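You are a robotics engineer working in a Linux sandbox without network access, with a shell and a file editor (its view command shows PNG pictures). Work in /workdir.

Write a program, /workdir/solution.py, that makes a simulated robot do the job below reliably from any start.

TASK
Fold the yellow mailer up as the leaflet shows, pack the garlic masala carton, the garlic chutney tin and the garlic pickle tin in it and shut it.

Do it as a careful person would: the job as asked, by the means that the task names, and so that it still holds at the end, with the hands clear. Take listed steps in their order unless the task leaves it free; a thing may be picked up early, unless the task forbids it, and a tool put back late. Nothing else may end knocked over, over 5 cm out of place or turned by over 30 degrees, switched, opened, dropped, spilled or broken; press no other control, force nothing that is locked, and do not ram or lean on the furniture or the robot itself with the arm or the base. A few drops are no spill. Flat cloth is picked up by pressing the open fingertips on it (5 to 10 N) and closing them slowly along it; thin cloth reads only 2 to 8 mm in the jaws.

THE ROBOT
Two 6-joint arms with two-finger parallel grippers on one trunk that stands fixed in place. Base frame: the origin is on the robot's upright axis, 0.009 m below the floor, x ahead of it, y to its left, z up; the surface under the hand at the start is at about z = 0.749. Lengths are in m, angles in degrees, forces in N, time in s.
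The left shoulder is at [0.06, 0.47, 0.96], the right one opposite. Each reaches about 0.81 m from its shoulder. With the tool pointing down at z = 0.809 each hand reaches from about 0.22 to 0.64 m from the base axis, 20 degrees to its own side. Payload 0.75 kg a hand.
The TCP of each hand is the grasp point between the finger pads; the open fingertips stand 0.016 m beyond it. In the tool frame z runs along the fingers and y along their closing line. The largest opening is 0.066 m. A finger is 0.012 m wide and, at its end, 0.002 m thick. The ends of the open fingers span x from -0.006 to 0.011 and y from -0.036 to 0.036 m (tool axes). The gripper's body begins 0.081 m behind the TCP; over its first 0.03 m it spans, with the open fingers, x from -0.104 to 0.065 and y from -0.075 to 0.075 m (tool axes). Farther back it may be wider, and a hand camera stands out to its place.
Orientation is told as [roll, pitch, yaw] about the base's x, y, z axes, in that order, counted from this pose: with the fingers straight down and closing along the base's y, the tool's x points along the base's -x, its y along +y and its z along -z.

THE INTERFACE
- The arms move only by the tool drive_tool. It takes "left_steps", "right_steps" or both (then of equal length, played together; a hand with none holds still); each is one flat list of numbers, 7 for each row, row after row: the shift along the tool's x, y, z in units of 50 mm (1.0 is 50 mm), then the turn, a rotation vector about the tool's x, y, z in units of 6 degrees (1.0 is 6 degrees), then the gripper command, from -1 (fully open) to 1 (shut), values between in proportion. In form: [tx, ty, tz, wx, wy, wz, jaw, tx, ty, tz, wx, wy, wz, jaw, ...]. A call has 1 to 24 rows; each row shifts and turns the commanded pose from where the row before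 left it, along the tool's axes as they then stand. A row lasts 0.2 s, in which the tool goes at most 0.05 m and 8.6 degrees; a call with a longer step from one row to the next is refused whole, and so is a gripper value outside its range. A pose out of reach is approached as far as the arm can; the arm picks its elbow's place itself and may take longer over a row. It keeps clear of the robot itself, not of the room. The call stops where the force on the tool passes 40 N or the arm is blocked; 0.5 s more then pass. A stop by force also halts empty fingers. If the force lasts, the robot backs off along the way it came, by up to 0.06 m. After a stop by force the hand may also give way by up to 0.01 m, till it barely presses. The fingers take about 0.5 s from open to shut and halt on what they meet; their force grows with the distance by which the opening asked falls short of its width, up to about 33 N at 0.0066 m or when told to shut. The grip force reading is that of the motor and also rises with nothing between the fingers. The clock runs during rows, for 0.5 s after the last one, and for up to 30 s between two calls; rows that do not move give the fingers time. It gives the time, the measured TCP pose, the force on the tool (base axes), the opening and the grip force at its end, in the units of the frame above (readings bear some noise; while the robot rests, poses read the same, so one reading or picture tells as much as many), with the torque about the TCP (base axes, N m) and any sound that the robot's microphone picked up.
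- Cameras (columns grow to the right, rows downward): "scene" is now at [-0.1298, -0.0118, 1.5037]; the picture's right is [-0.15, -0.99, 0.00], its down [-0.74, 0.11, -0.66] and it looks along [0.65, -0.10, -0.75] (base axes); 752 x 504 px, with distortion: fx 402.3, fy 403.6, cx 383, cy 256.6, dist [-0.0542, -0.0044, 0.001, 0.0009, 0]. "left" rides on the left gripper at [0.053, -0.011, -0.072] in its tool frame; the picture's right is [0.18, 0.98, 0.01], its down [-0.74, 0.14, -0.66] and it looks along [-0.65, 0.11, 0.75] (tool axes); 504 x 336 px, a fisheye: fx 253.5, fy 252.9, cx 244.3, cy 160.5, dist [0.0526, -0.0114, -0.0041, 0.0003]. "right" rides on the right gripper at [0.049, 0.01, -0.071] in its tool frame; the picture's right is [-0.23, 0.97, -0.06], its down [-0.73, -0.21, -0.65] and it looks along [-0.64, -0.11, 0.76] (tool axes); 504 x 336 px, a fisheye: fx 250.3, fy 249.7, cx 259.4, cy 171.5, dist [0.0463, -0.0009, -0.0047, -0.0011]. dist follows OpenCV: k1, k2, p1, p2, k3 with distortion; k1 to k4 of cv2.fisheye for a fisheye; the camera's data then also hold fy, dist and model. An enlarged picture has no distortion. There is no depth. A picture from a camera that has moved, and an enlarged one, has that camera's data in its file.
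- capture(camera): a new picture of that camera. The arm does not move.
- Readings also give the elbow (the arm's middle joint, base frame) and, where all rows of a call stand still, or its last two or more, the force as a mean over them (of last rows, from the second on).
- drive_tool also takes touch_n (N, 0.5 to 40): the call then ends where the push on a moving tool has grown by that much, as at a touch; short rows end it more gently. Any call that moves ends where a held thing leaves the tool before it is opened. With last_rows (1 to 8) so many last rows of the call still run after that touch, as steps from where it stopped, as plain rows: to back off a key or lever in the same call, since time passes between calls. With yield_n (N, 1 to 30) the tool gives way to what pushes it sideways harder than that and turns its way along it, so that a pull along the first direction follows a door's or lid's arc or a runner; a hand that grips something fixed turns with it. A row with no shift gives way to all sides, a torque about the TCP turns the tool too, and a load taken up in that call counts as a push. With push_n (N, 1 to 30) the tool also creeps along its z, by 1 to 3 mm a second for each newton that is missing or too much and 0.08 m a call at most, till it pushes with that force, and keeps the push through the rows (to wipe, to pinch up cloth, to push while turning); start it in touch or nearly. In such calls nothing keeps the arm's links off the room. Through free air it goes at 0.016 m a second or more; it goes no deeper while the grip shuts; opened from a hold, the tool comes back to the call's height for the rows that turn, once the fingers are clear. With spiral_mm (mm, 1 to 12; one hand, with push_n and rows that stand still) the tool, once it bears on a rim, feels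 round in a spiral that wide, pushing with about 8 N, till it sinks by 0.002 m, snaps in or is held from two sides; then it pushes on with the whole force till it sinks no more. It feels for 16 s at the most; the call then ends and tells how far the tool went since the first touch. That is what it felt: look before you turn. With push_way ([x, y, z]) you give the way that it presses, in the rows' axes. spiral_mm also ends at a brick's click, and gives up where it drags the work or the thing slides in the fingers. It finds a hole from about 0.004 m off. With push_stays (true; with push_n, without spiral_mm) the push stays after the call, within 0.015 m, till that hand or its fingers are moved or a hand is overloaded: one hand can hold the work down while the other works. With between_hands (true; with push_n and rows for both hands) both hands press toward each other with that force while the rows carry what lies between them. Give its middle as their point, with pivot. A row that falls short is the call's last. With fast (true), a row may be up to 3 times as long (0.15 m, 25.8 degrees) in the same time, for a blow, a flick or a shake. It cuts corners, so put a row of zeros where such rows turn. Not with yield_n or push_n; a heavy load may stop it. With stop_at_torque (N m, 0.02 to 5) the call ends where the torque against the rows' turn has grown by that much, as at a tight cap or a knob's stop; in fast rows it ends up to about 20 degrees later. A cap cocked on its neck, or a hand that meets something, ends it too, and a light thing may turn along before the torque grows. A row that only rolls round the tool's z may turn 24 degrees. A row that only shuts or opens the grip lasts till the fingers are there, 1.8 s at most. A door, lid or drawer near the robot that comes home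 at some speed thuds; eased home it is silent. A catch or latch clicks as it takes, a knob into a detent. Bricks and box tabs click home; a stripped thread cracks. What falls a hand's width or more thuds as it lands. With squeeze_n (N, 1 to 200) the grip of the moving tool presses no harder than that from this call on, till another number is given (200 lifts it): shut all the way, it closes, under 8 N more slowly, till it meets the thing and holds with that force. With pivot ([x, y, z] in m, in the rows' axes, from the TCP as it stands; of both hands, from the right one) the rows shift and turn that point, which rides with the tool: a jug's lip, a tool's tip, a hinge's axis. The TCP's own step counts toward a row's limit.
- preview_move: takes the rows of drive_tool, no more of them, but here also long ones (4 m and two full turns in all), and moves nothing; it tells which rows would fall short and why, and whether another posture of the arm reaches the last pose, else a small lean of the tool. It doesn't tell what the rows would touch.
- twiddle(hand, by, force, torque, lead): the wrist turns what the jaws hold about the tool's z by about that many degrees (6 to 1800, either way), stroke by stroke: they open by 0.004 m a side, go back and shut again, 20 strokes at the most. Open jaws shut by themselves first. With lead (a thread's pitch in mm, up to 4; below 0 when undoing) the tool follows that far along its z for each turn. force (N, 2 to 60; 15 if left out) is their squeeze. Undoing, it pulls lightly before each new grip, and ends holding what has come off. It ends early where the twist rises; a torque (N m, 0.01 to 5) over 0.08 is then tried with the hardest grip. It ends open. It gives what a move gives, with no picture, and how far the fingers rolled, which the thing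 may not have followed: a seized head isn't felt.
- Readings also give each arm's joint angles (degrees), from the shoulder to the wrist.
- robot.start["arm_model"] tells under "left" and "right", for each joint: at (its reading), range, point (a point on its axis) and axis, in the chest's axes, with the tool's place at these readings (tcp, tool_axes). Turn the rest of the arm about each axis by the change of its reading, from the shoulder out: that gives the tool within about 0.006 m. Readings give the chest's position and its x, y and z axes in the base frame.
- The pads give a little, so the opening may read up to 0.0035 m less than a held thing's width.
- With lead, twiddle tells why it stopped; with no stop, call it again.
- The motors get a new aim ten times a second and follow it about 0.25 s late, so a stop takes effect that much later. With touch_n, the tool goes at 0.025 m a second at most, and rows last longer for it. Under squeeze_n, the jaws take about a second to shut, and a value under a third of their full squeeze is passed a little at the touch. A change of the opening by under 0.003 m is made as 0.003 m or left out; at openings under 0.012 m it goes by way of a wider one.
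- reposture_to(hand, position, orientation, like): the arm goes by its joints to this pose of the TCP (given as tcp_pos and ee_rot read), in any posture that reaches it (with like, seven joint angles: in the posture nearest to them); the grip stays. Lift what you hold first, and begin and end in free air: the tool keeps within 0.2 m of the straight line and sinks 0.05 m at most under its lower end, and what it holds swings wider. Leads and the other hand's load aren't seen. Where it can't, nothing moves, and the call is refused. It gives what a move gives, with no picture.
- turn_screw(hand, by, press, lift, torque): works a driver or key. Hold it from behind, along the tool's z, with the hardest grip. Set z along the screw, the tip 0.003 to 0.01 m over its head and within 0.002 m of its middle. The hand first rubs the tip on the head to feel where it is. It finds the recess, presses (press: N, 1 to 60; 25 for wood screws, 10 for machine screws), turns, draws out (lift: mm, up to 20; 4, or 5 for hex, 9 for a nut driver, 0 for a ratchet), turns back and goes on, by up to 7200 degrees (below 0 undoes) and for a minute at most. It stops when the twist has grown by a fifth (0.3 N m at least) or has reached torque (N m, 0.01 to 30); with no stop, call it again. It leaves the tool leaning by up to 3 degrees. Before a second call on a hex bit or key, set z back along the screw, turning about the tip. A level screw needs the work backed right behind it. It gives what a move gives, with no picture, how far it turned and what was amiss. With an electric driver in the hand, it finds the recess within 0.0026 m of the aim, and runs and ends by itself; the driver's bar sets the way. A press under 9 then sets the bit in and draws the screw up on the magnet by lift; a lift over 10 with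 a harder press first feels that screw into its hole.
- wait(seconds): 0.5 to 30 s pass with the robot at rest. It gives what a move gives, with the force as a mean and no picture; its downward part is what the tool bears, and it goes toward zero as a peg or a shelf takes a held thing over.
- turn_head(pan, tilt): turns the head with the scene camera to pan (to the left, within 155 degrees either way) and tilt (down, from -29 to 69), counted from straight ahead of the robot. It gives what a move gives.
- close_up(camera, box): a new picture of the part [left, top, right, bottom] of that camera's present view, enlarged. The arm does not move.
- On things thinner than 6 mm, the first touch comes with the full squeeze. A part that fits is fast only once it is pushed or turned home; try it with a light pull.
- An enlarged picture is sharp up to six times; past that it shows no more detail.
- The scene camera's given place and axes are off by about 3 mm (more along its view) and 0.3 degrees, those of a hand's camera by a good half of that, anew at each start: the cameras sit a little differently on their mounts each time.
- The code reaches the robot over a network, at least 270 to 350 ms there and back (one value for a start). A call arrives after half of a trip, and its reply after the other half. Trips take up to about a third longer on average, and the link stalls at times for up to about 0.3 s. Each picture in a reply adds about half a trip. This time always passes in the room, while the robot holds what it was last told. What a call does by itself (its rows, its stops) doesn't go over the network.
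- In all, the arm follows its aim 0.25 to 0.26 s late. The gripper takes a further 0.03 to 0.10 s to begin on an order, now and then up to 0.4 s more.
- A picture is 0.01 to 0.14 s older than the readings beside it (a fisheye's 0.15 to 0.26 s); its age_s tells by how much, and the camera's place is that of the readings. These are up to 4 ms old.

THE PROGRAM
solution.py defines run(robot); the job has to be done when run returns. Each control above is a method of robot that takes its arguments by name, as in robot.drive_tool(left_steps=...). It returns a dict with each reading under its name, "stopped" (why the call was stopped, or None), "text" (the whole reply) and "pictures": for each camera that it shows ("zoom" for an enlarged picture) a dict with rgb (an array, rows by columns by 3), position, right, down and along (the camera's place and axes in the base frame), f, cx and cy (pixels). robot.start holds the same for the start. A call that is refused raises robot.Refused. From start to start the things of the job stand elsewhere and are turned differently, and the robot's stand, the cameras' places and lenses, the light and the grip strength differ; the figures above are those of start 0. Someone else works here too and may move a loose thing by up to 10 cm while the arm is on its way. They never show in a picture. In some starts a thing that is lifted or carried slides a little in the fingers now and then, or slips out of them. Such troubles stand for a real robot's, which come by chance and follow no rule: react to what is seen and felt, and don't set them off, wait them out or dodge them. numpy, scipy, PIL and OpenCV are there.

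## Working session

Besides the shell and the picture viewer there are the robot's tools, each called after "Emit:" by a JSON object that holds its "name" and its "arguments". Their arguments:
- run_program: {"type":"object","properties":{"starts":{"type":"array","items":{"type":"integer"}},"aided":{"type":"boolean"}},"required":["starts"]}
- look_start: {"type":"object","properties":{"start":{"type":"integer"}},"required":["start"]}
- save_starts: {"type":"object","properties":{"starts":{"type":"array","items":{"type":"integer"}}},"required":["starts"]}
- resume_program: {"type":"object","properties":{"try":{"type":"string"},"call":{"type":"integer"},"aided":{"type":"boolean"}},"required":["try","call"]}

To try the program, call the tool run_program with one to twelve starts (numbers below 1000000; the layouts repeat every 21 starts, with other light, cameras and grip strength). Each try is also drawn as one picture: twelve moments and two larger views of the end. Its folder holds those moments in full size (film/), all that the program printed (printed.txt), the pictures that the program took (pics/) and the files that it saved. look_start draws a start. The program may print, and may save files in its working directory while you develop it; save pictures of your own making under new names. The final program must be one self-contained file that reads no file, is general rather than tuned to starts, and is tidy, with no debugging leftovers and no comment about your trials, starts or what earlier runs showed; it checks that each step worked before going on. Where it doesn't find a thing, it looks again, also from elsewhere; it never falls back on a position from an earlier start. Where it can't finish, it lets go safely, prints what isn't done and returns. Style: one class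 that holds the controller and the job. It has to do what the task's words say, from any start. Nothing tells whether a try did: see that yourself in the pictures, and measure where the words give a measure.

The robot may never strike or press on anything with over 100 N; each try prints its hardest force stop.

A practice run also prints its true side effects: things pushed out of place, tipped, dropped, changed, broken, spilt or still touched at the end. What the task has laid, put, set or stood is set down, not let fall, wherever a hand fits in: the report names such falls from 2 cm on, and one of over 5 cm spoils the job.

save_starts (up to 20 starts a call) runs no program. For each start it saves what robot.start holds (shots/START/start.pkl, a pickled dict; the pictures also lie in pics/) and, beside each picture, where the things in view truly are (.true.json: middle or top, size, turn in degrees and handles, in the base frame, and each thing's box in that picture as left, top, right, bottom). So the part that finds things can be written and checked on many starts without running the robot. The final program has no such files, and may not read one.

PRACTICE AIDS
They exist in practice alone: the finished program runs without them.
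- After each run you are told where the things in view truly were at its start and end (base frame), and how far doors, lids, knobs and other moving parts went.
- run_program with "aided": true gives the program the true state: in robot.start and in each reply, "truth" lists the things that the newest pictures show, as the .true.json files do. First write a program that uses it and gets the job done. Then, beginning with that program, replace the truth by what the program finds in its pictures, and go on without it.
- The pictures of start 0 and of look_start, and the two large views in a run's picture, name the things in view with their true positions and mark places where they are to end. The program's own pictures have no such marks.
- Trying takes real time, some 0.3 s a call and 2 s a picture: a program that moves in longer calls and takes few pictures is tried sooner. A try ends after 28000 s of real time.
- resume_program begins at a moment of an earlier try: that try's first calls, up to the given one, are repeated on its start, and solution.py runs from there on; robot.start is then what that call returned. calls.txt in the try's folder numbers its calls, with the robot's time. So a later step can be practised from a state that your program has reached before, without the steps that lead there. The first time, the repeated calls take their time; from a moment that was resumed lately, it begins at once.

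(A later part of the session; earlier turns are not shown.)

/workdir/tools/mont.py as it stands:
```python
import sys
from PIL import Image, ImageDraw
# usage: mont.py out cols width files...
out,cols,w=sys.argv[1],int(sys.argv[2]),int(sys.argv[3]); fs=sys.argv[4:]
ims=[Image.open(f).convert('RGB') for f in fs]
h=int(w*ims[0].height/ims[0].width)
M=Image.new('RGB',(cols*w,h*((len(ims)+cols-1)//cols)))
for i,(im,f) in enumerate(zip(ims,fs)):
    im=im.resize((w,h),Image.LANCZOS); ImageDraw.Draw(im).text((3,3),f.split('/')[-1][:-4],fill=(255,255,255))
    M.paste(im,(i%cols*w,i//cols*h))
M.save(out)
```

View /workdir/v/ends103.png

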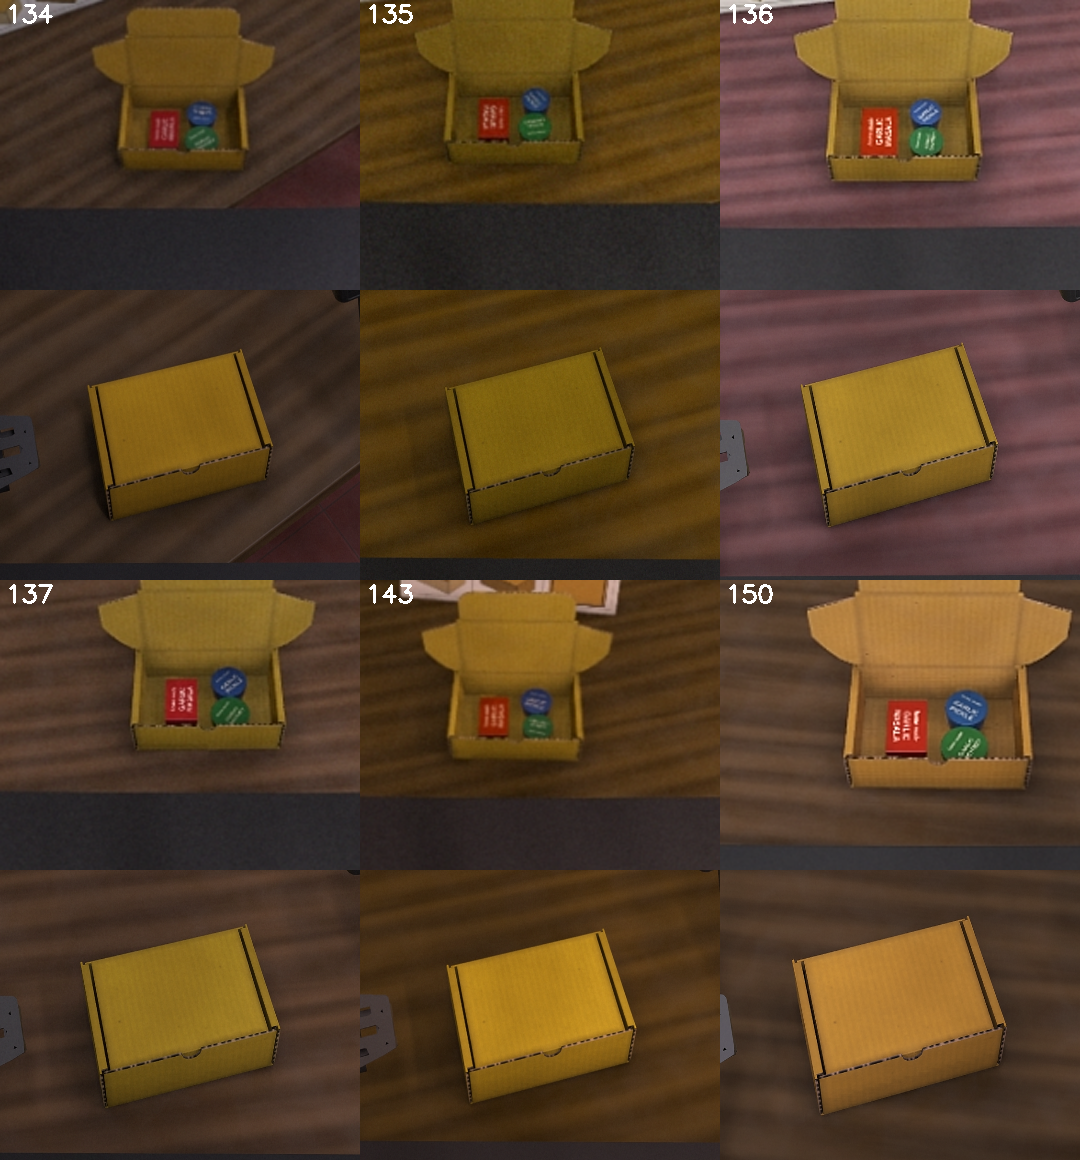

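View /workdir/v/ends104.png

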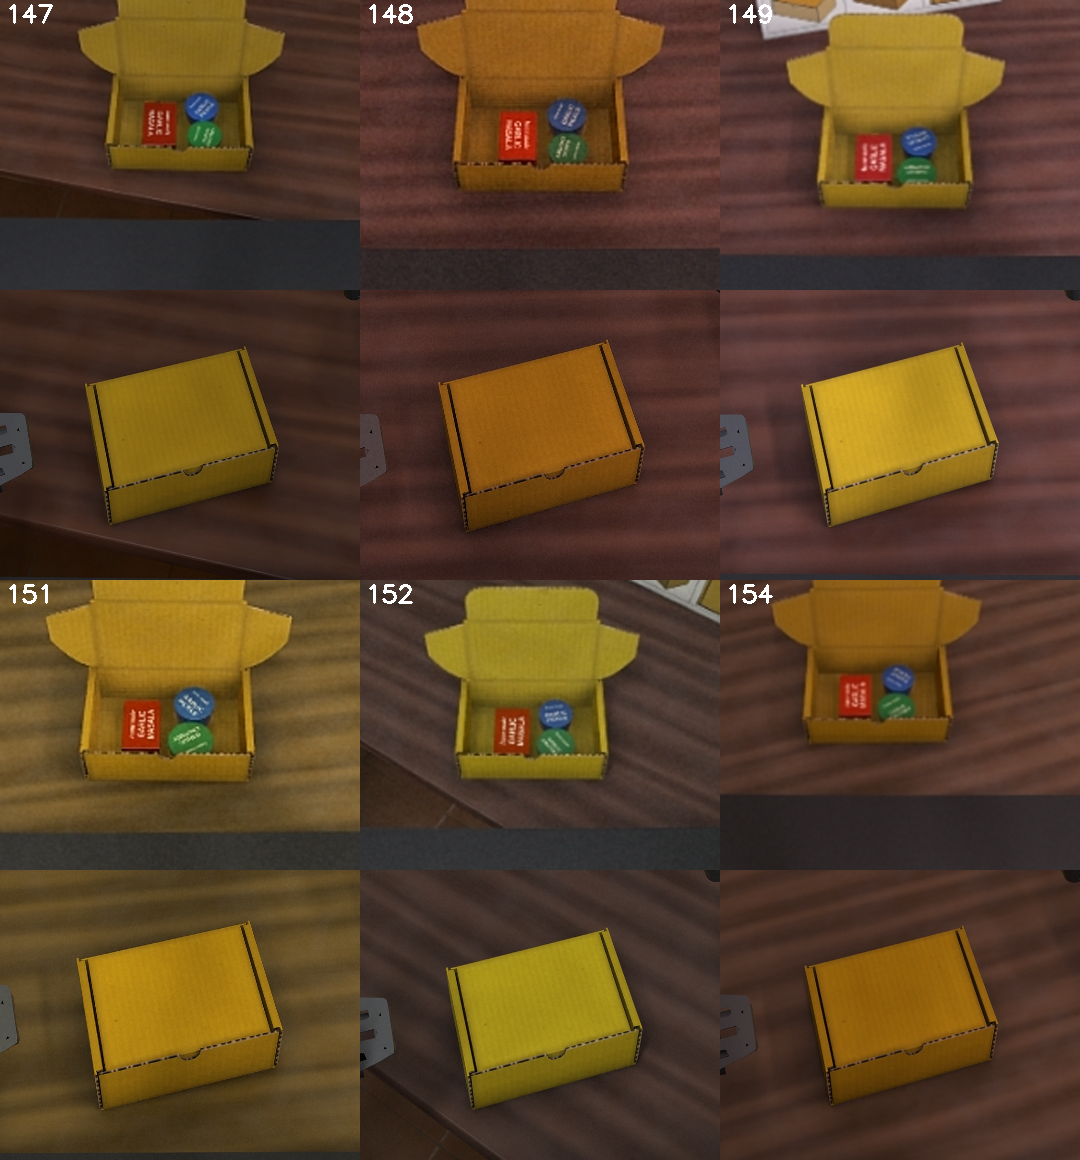

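```bash
cd /workdir && cmp solution.py runs/104_start154/solution.py && echo same; head -3 runs/103_start143/calls.txt | cut -c1-200; for d in runs/103_* runs/104_*; do echo "$d calls=$(wc -l < $d/calls.txt) pics=$(ls $d/pics/*.png | wc -l) left_tool=$(grep -c -i 'left the tool' $d/calls.txt) thud=$(grep -c -i 'thud' $d/calls.txt) stop=$(grep -c -i 'stop' $d/calls.txt)"; done; grep -h -i -E "left the tool|thud|stop" runs/103_*/calls.txt runs/104_*/calls.txt | cut -c1-160 | head -20
```

```text
same
1 0.9 s reposture_to
2 1.9 s reposture_to
3 5.1 s drive_tool
runs/103_start134 calls=594 pics=100 left_tool=0 thud=0 stop=0
runs/103_start135 calls=626 pics=106 left_tool=0 thud=0 stop=0
runs/103_start136 calls=600 pics=101 left_tool=0 thud=0 stop=0
runs/103_start137 calls=592 pics=99 left_tool=0 thud=0 stop=0
runs/103_start143 calls=654 pics=111 left_tool=0 thud=0 stop=0
runs/103_start150 calls=626 pics=104 left_tool=0 thud=0 stop=0
runs/104_start147 calls=597 pics=99 left_tool=0 thud=0 stop=0
runs/104_start148 calls=595 pics=99 left_tool=0 thud=0 stop=0
runs/104_start149 calls=598 pics=100 left_tool=0 thud=0 stop=0
runs/104_start151 calls=587 pics=99 left_tool=0 thud=0 stop=0
runs/104_start152 calls=596 pics=99 left_tool=0 thud=0 stop=0
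runs/104_start154 calls=592 pics=99 left_tool=0 thud=0 stop=0
```

```bash
cd /workdir && cat src/d_goods.py | sed -n 1,240p
```

```text
    # ------------------------------------------------------------------ the table and the goods

    def from_above(self, view, image, centre, half, height):
        """An image of the view, laid on a level plane, and the places of its cells."""
        axes = [np.arange(c - r, c + r, max(half) / 200) for c, r in zip(centre, half)]
        places = np.stack(np.meshgrid(*axes, self.mailer[2, 3] + height), -1)[:, :, 0]
        return sample(np.float32(image), project(view, places)), places

    @staticmethod
    def patches(mask, places):
        """Convex outlines and areas of the patches of a mask from above."""
        cell, mask = places[0, 1, 0] - places[0, 0, 0], np.uint8(mask)
        for kind, size in ((cv2.MORPH_CLOSE, 3), (cv2.MORPH_OPEN, 4)):
            mask = cv2.morphologyEx(mask, kind, np.ones((int(size / cell) * 2 + 1,) * 2))
        contours = cv2.findContours(mask, cv2.RETR_EXTERNAL, cv2.CHAIN_APPROX_SIMPLE)[0]
        return [(places[tuple(cv2.convexHull(contour)[:, 0].T[::-1])],
                 cv2.contourArea(contour) * cell ** 2) for contour in contours]

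    def find_table(self):
        """The table runs along its wood's grain and comes at least as near as the blank."""
        red, _ = self.from_above(self.scene, self.scene["rgb"][..., 0], (480, 0), (220, 480), 0)
        dy, dx = np.gradient(cv2.GaussianBlur(np.log(np.nan_to_num(red) + 10), (0, 0), 1.5))
        grain = cv2.blur(np.dstack([dx * dx - dy * dy, 2 * dx * dy]), (21, 21))
        votes, bins = np.histogram(bearing(grain[..., 0], grain[..., 1]) / 2, 50, (-50, 50))
        square = pose(self.mailer[:3, 3], rot("z", bins[votes.argmax()] + 1))
        blank = apply(inv(square) @ self.mailer, self.points)
        self.table = square @ pose((blank[:, 0].min(), 0, 0))

    def find_leaflet(self):
        """The leaflet's foot is the near edge behind the blank along which most white lies."""
        centre = self.mailer[:3, 3]
        white, places = self.from_above(self.scene, self.scene["rgb"].min(2),
                                        centre[:2] + [400, 0], (250, 480), 0)
        behind = abs(norm(places - centre, axis=2) - 445) < 115
        mask = white > np.nanpercentile(white[behind], [15, 97]).mean()
        edges = [pose(a, rot("z", bearing(*(b - a)[:2]) + 90))
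                 for hull, area in self.patches(mask, places) if area > 15000
                 for a, b in zip(hull, np.roll(hull, -1, 0))]
        most = 0
        for edge in edges:
            x, y, _ = apply(inv(edge), places[mask & (norm(places - centre, axis=2) < 560)]).T
            along = y[abs(x) < 8]
            if abs(heading(edge)) < 50 and len(along) > most:
                self.leaflet, most = edge @ pose((0, np.median(along), 0)), len(along)

    def work_place(self, h, x, y, yaw, flat=False):
        """A pose for the mailer near the wished one, on the table and short of the leaflet.

        It gives way to the table's edge along a circle round the hand's shoulder.
        """
        place = pose((x, y * SIDE[h], self.mailer[2, 3]), rot("z", yaw * SIDE[h]))
        bearers = [(x, y * side, 0) for x, y in ((-60, 100), (-25, 165)) for side in (1, -1)]
        over = max(0, -apply(inv(self.table) @ place, bearers)[:, 0].min())
        inward, around = self.table[:3, 0], rot("z", 25 * SIDE[h])[:, 0]
        place = pose(around * over / max(around @ inward, 0.5)) @ place
        if flat and self.leaflet is not None:
            over = apply(inv(self.leaflet) @ place, self.points)[:, 0].max() + 12
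            place = pose(-inward * np.clip(over, 0, 50)) @ place
        return place

    def spot(self, name, view, centre, half):
        """Note a good's place and direction, if the picture shows it in that area."""
        channel, (*size, height) = GOODS[name][:2]
        rivals, least = TINTS[channel]
        rgb = cv2.GaussianBlur(np.float32(view["rgb"]), (0, 0), 0.8) + 8
        own, places = self.from_above(view, rgb[..., channel], centre, half, height - 1.5)
        tint = np.log(own / sample(rgb[..., rivals].max(2), project(view, places)))
        if channel == 0:  # wood is reddish itself
            tint -= np.median(np.r_[tint[tint > 0.1], np.zeros(tint.size // 12)]) + 0.19
        eye, found = view["pose"][:3, 3], []
        for level, glare in ((0, np.inf), (0.12, np.inf), (0.25, np.inf), (0, 215), (0, 195)):
            for hull, area in self.patches((tint > level) | (own > glare), places):
                foot = eye + (hull - eye) * (1 + height / (eye[2] - hull[0, 2]))
                top, both = cv2.intersectConvexConvex(*np.float32([hull[:, :2], foot[:, :2]]))
                if top > 400 and area < 8000:
                    middle, sides, yaw = cv2.minAreaRect(both)
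                    colour = np.nanpercentile(tint[norm(places[..., :2] - middle, axis=2) < 35], 92)
                    if min(sides) > 14 and max(sides) < 100 and colour > max(least, level + 0.12):
                        doubt = 20 + abs(np.sort(sides) - size).sum() + 8 * (glare < np.inf)
                        found.append((colour ** 2 / doubt, middle, sides, yaw))
        if found:
            _, middle, sides, yaw = max(found)
            across = sides[0] < sides[1]
            if max(sides) < 1.25 * min(sides) and name in self.goods:
                across = cos(2 * (yaw - heading(self.goods[name]))) < 0
            self.goods[name] = pose((*middle, self.mailer[2, 3] - 1.5), rot("z", yaw + 90 * across))
        return bool(found)

    def balanced(self, view):
        """A view of the head's camera without its colour cast, which shows on the grey deck."""
        x, y = np.int32(project(view, np.linspace((120, -120, DECK[1]), (120, 120, DECK[1])))).T
        grey = view["rgb"][y, x].mean(0) + 1
        return {**view, "rgb": view["rgb"] * grey.mean() / grey}

    def find_goods(self, *names):
        """Look for goods with the head's camera, then with the hands', first along the deck."""
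        self.home(LEFT, RIGHT)
        view = self.balanced(self.picture("scene"))
        missing = [name for name in names if not self.spot(name, view, (480, 0), (300, 600))
                   or self.goods[name][0, 3] < DECK[0] + 65]
        for x, y, lean, ahead in ((320, 400, 25, 300), (320, 200, 25, 300), (460, 280, 45, 570)):
            for h in SIDE:
                if missing:
                    above = hand((x, y, self.mailer[2, 3] + 270), spin=-170, lean=lean)
                    self.go(h, self.at(h, above, OPEN, mailer=np.eye(4)))
                    view, area = self.picture(h), ((ahead, y * SIDE[h]), (200, 0.7 * x))
                    missing = [name for name in missing if not self.spot(name, view, *area)]
                    self.home(h)
        if missing:
            raise RuntimeError(f"the {missing[0]} is not to be seen")

    @staticmethod
    def before(tips, up=0):
        """The pose from which a grasp is aimed."""
        return pose((0, 0, up)) @ tips @ pose((10, 0, -60))

    def grasp(self, name, place, leans):
        """The most comfortable grasp of a good: its margin, the hand and the fingertips' pose."""
        options = []
        h = LEFT if place[1, 3] > 0 else RIGHT
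        for lean in leans:
            for yaw in range(0, 360, 180 if name == CARTON else 20):
                tips = place @ pose(axes=rot("z", yaw)) @ hand((0, 0, 9), spin=180, lean=lean)
                margin = min(self.margin(h, stage)
                             for stage in (tips, self.before(tips), self.before(tips, 40)))
                ease = min(margin, 12) - abs(lean) / 10 - abs(self.solve(h, tips, 1)[5] + 70) / 60
                options.append((ease, margin, h, tips))
        return max(options, key=lambda option: option[0])[1:]

    def take(self, name, leans):
        """Pick a good up across its width, aiming by the hand's camera; gives the hand."""
        for _ in range(8):
            margin, h, tips = self.grasp(name, self.goods[name], leans)
            if margin < 1:
                self.rake(h, name)
                continue
            self.go(h, (self.before(tips, 40), OPEN))
            for _ in range(4):
                self.move({h: (self.before(tips), OPEN, np.zeros(3))}, free=True)
                last = self.goods[name]
                if not self.spot(name, self.picture(h), last[:2, 3], (140, 140)):
                    break
                now = self.goods[name]
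                twist = ((heading(now) - heading(last) + 90) % 180 - 90) * (name == CARTON)
                tips = nudge(np.r_[(now - last)[:3, 3], 0, 0, twist], last[:3, 3]) @ tips
                if self.margin(h, tips) < -2 or abs(self.solve(h, tips) - self.want[h]).max() > 70:
                    break
                if norm((now - last)[:3, 3]) < 8 and abs(twist) < 12:
                    self.move({h: (tips @ pose((0, 0, -26)), OPEN, np.zeros(3))}, free=True)
                    self.move({h: (tips, OPEN, np.zeros(3))}, step=9, free=True)
                    self.move({h: self.by(h, gap=0)}, still=3, squeeze_n=12)
                    if self.has_good(h):
                        return h
                    self.move({h: self.by(h, gap=OPEN)}, still=2)
            self.move({h: self.by(h, (0, 0, 60))})
            self.find_goods(name)
        raise RuntimeError(f"the {name} cannot be picked up")

    def rake(self, h, name):
        """Draw a good that is too far off to be grasped toward the arm's shoulder."""
        def at(x, z):
            targets = [(outward @ hand((x, 0, z), lean=lean), 36, np.zeros(3))
                       for lean in range(20, 56)]
            return self.easiest(h, targets, lambda target: target, 8)

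        place = self.goods[name][:3, 3]
        outward = pose(place, rot("z", bearing(*(place - SHOULDER[h])[:2])))
        for x, z in ((62, 9), (52, 9), (38, 12), (20, 14)):
            if self.margin(h, at(x, z)[0], 36) > -1:
                self.go(h, at(x - 42, 100))
                self.move({h: [at(x, 45), *(at(x - back, z) for back in (0, 30, 60, 90, 80)),
                               at(x - 80, 100)]}, step=12)
                return self.find_goods(name)
        raise RuntimeError(f"the {name} is out of reach")

    def has_good(self, h):
        return self.width(h) > 12

    def put_down(self, h):
        """Open the fingers a little and draw them off the good."""
        self.move({h: self.by(h, gap=min(OPEN, self.width(h) + 7))}, still=3)
        self.move({h: self.by(h, (0, 0, 30))}, step=8, squeeze_n=200)

    def set_aside(self, names, areas):
        """Set the goods aside that lie in these areas: (pose, length, right edge, left edge)."""
        def room(points):
            local = [(*apply(inv(place), points).T, *sizes) for place, *sizes in areas]
            return np.min([np.max([x - length, right - y, y - left], 0)
                           for x, y, _, length, right, left in local], 0)

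        def handy(place, name):
            return self.grasp(name, place, GOODS[name][3:])[0] > 4

        grid = np.array([(x, y, self.mailer[2, 3] - 1.5)
                         for x in range(280, 690, 15) for y in range(-540, 541, 15)])
        x, y, _ = apply(inv(self.table), grid).T
        grid = grid[(x > 45) & (abs(y + 40) < 560) & (room(grid) > -20)]
        if self.leaflet is not None:
            x, y, _ = apply(inv(self.leaflet), grid).T
            grid = grid[(x < -110) | (abs(y) > 330)]
        for name, least in ((name, least) for least in (25, 25, -10) for name in names):
            place = self.goods[name]
            if room(place[:3, 3]) > least and handy(place, name):
                continue
            h = self.take(name, (0, -15, -30, -45, 20))
            place, grip = self.goods[name], self.tips(h)
            here = place[:3, 3]
            others = [good[:3, 3] for other, good in self.goods.items() if other != name]
            free = grid[norm(grid[:, None] - others, axis=2).min(1) > 90]
            effort = norm(free - here, axis=1) + 20 * np.maximum(42 - room(free), 0)
            motions = (nudge(np.r_[point - here, 0, 0, twist], here)
                       for point in free[np.argsort(effort)] for twist in (0, 35, -35, 70, -70))
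            motion = next((motion for motion in motions
                           if all(self.margin(h, blend(grip, motion @ grip, share)) > 5 * share
                                  for share in np.arange(1, 0, -0.1))
                           and handy(motion @ place, name)), np.eye(4))
            self.move({h: [(pose((0, 0, 36)) @ tips, 0, np.zeros(3))
                           for tips in (grip, motion @ grip)]}, step=18, free=True)
            if self.has_good(h):
                self.move({h: self.by(h, (0, 0, -37))}, step=8)
                self.put_down(h)
            self.move({h: self.by(h, (0, 0, 60))})
            self.find_goods(name)

    def stow(self, h, name):
        """Set the held good down in the tray, where the wings and the flap will miss it.

        The first tin is slid up to the back wall, and the second one up to the first.
        """
        def at(x, y, z):
            return self.mailer @ hand((x, y, z + 10.5), spin=180, lean=lean), 0, np.zeros(3)

        _, _, (ahead, side), lean = GOODS[name]
        half, taken = self.width(h) / 2 + 1, self.by(h)
        self.move({h: self.by(h, (0, 0, 80))})
        lifted = self.want[h]
        self.swing({h: [self.solve(h, at(-25, 280 * SIDE[h], 85)[0])]})
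        if not self.look():
            self.swing({h: [lifted]})
            self.move({h: taken}, step=10)
```

```bash
cd /workdir && for s in 103_start137 103_start143 103_start150; do echo $s; ls runs/$s/pics/*.png | xargs -n1 basename | sed -E 's/\.png//; s/_scene/S/; s/_left/L/; s/_right/R/; s/_zoom/z/; s/^0+//' | tr '\n' ' '; echo; done; sed -n 240,290p src/d_goods.py
```

```text
103_start137
L R S 6S 7z 8z 12z 13L 16L 20L 24L 27L 31L 35L 39L 45z 46R 50R 54R 58R 61R 65R 69R 73R 77S 82R 95S 100L 112S 114z 119z 131z 157z 162z 166z 177z 202z 204z 209z 229z 247z 252z 257z 276z 293z 297z 301z 311z 333z 339z 364z 367z 372z 376z 378z 382z 393z 415z 420z 426z 444z 451z 455z 459z 462z 467z 473z 475S 479R 485z 493z 495S 496S 499R 505z 513z 515S 516S 519L 526z 534z 536S 539z 544z 558z 563z 568z 573z 576z 581z 596z 597z 612z 631z 632z 633z 634z 635z 638R 
103_start143
L R S 6S 7z 8z 12z 13L 16L 20L 24L 27L 31L 35L 39L 45z 46R 50R 54R 58R 61R 65R 69R 73R 77S 81R 93S 96R 98R 101R 113S 118L 130S 132z 137z 149z 175z 180z 184z 195z 205z 230z 232z 236z 258z 276z 281z 285z 304z 323z 327z 331z 341z 363z 369z 395z 398z 402z 407z 409z 413z 423z 446z 451z 456z 474z 480z 484z 489z 492z 500z 505z 508z 513z 518z 521S 525R 531z 539z 541S 542S 545R 553z 557z 559S 562R 568z 576z 578S 579S 584L 590z 598z 600S 603z 608z 623z 628z 633z 638z 641z 646z 661z 662z 677z 696z 697z 698z 699z 700z 702R 
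103_start150
L R S 6S 7z 8z 12z 13L 16L 20L 24L 27L 31L 35L 39L 45z 46R 50R 54R 58R 61R 65R 69R 73R 77S 81R 93S 96R 108S 111L 123S 125z 130z 142z 152z 180z 185z 189z 199z 209z 218z 241z 243z 247z 267z 285z 291z 295z 314z 332z 337z 341z 350z 373z 377z 402z 406z 410z 414z 417z 421z 432z 454z 459z 464z 483z 490z 494z 498z 500z 505z 510z 512S 515R 521z 529z 531S 532S 535R 541z 549z 551S 552S 556L 562z 570z 572S 575z 580z 594z 599z 604z 609z 612z 617z 632z 633z 648z 667z 668z 669z 670z 671z 673R 
            self.move({h: taken}, step=10)
            self.put_down(h)
            return self.move({h: self.by(h, (0, 0, 60))})
        y = side * (58 - half)
        land, stay = {1: (52 - half, 60 - half), 0: (6, 6),
                      -1: (-1.5 - self.filled / 2, 62 - half - self.filled)}[ahead]
        if ahead > 0:
            self.filled = self.width(h)
        if self.has_good(h):
            self.move({h: [at(-20, y, 85), at(np.clip(land, -20, 12), y, 70), at(land, y, 33)]},
                      step=20, free=True)
        if self.has_good(h):
            self.move({h: [at(land, y, -1), at(stay, y, -1)]}, step=5)
            self.put_down(h)
        self.move({h: self.by(h, (-12, 0, 65))})
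        self.leave(h)
        return self.look()

    def pack(self, name):
        for _ in range(5):
            self.relocate(self.work_place(LEFT, 356, 0, 0), (10, 6))
            self.find_goods(name)
            if (abs(apply(inv(self.mailer), self.goods[name][:3, 3]))[:2] < [55, 80]).all():
                return
            self.set_aside([name], [(self.mailer, 999, -225, 225)])
            self.stow(self.take(name, GOODS[name][3:]), name)
        raise RuntimeError(f"the {name} is not in the mailer")
```

```bash
cd /workdir && P=runs/103_start143/pics && python tools/mont.py v/b.png 4 400 $P/542_scene.png $P/545_right.png $P/553_zoom.png $P/557_zoom.png $P/559_scene.png $P/562_right.png $P/568_zoom.png $P/578_scene.png $P/093_scene.png $P/096_right.png $P/101_right.png $P/113_scene.png && Q=runs/103_start150/pics && python tools/mont.py v/c.png 4 400 $Q/130_zoom.png $Q/142_zoom.png $Q/152_zoom.png $Q/189_zoom.png $Q/199_zoom.png $Q/209_zoom.png $Q/218_zoom.png $P/184_zoom.png $P/195_zoom.png $P/205_zoom.png; sed -n 492,525p runs/103_start143/calls.txt | tr '\n' ';'
```

```text
492 1095.6 s drive_tool;493 1097.9 s drive_tool;494 1098.9 s drive_tool;495 1100.0 s reposture_to;496 1103.4 s drive_tool;497 1103.7 s close_up;498 1105.3 s drive_tool;499 1106.5 s drive_tool;500 1108.2 s drive_tool;501 1108.5 s close_up;502 1110.5 s drive_tool;503 1110.9 s capture;504 1115.8 s drive_tool;505 1117.0 s drive_tool;506 1117.3 s capture;507 1118.7 s drive_tool;508 1120.1 s drive_tool;509 1121.9 s drive_tool;510 1123.5 s drive_tool;511 1126.5 s drive_tool;512 1126.9 s close_up;513 1131.2 s drive_tool;514 1134.0 s drive_tool;515 1135.8 s drive_tool;516 1137.4 s drive_tool;517 1138.8 s drive_tool;518 1140.0 s drive_tool;519 1142.6 s drive_tool;520 1142.9 s close_up;521 1145.6 s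 drive_tool;522 1145.9 s capture;523 1146.4 s capture;524 1147.6 s reposture_to;525 1153.2 s drive_tool;
```

View /workdir/v/b.png

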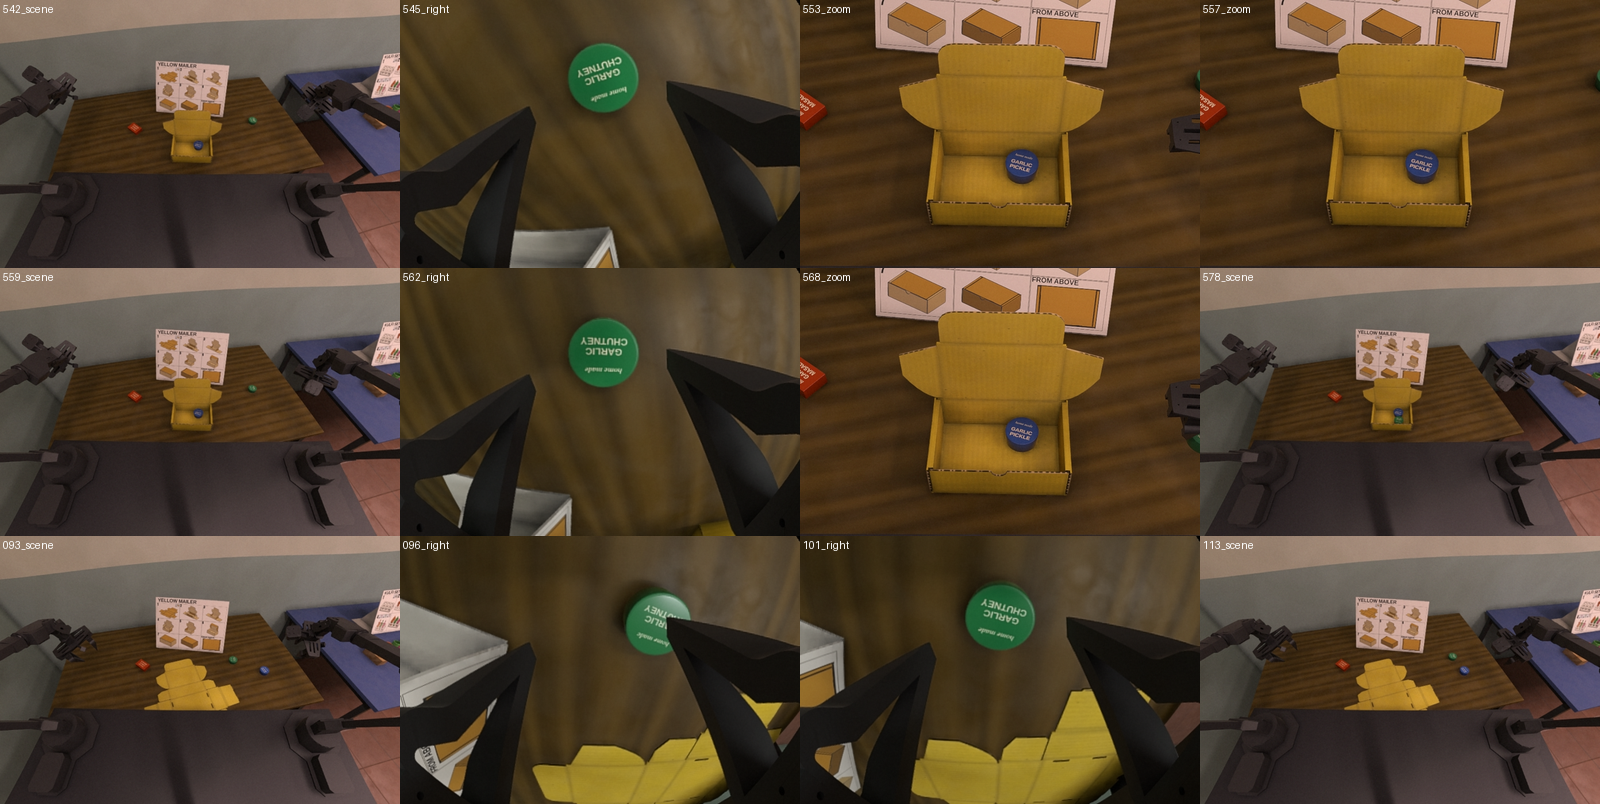

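View /workdir/v/c.png

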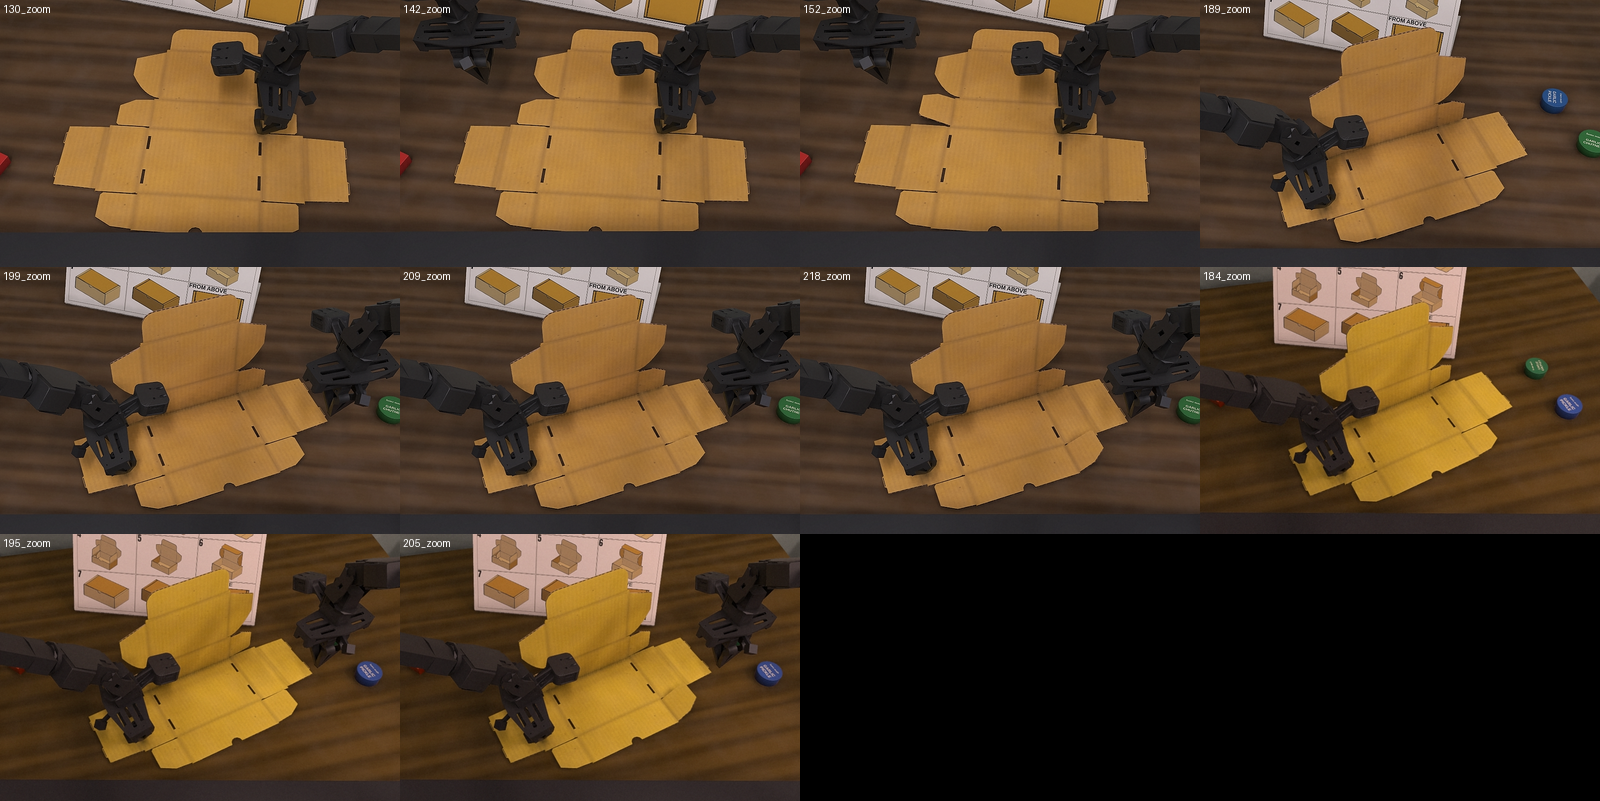

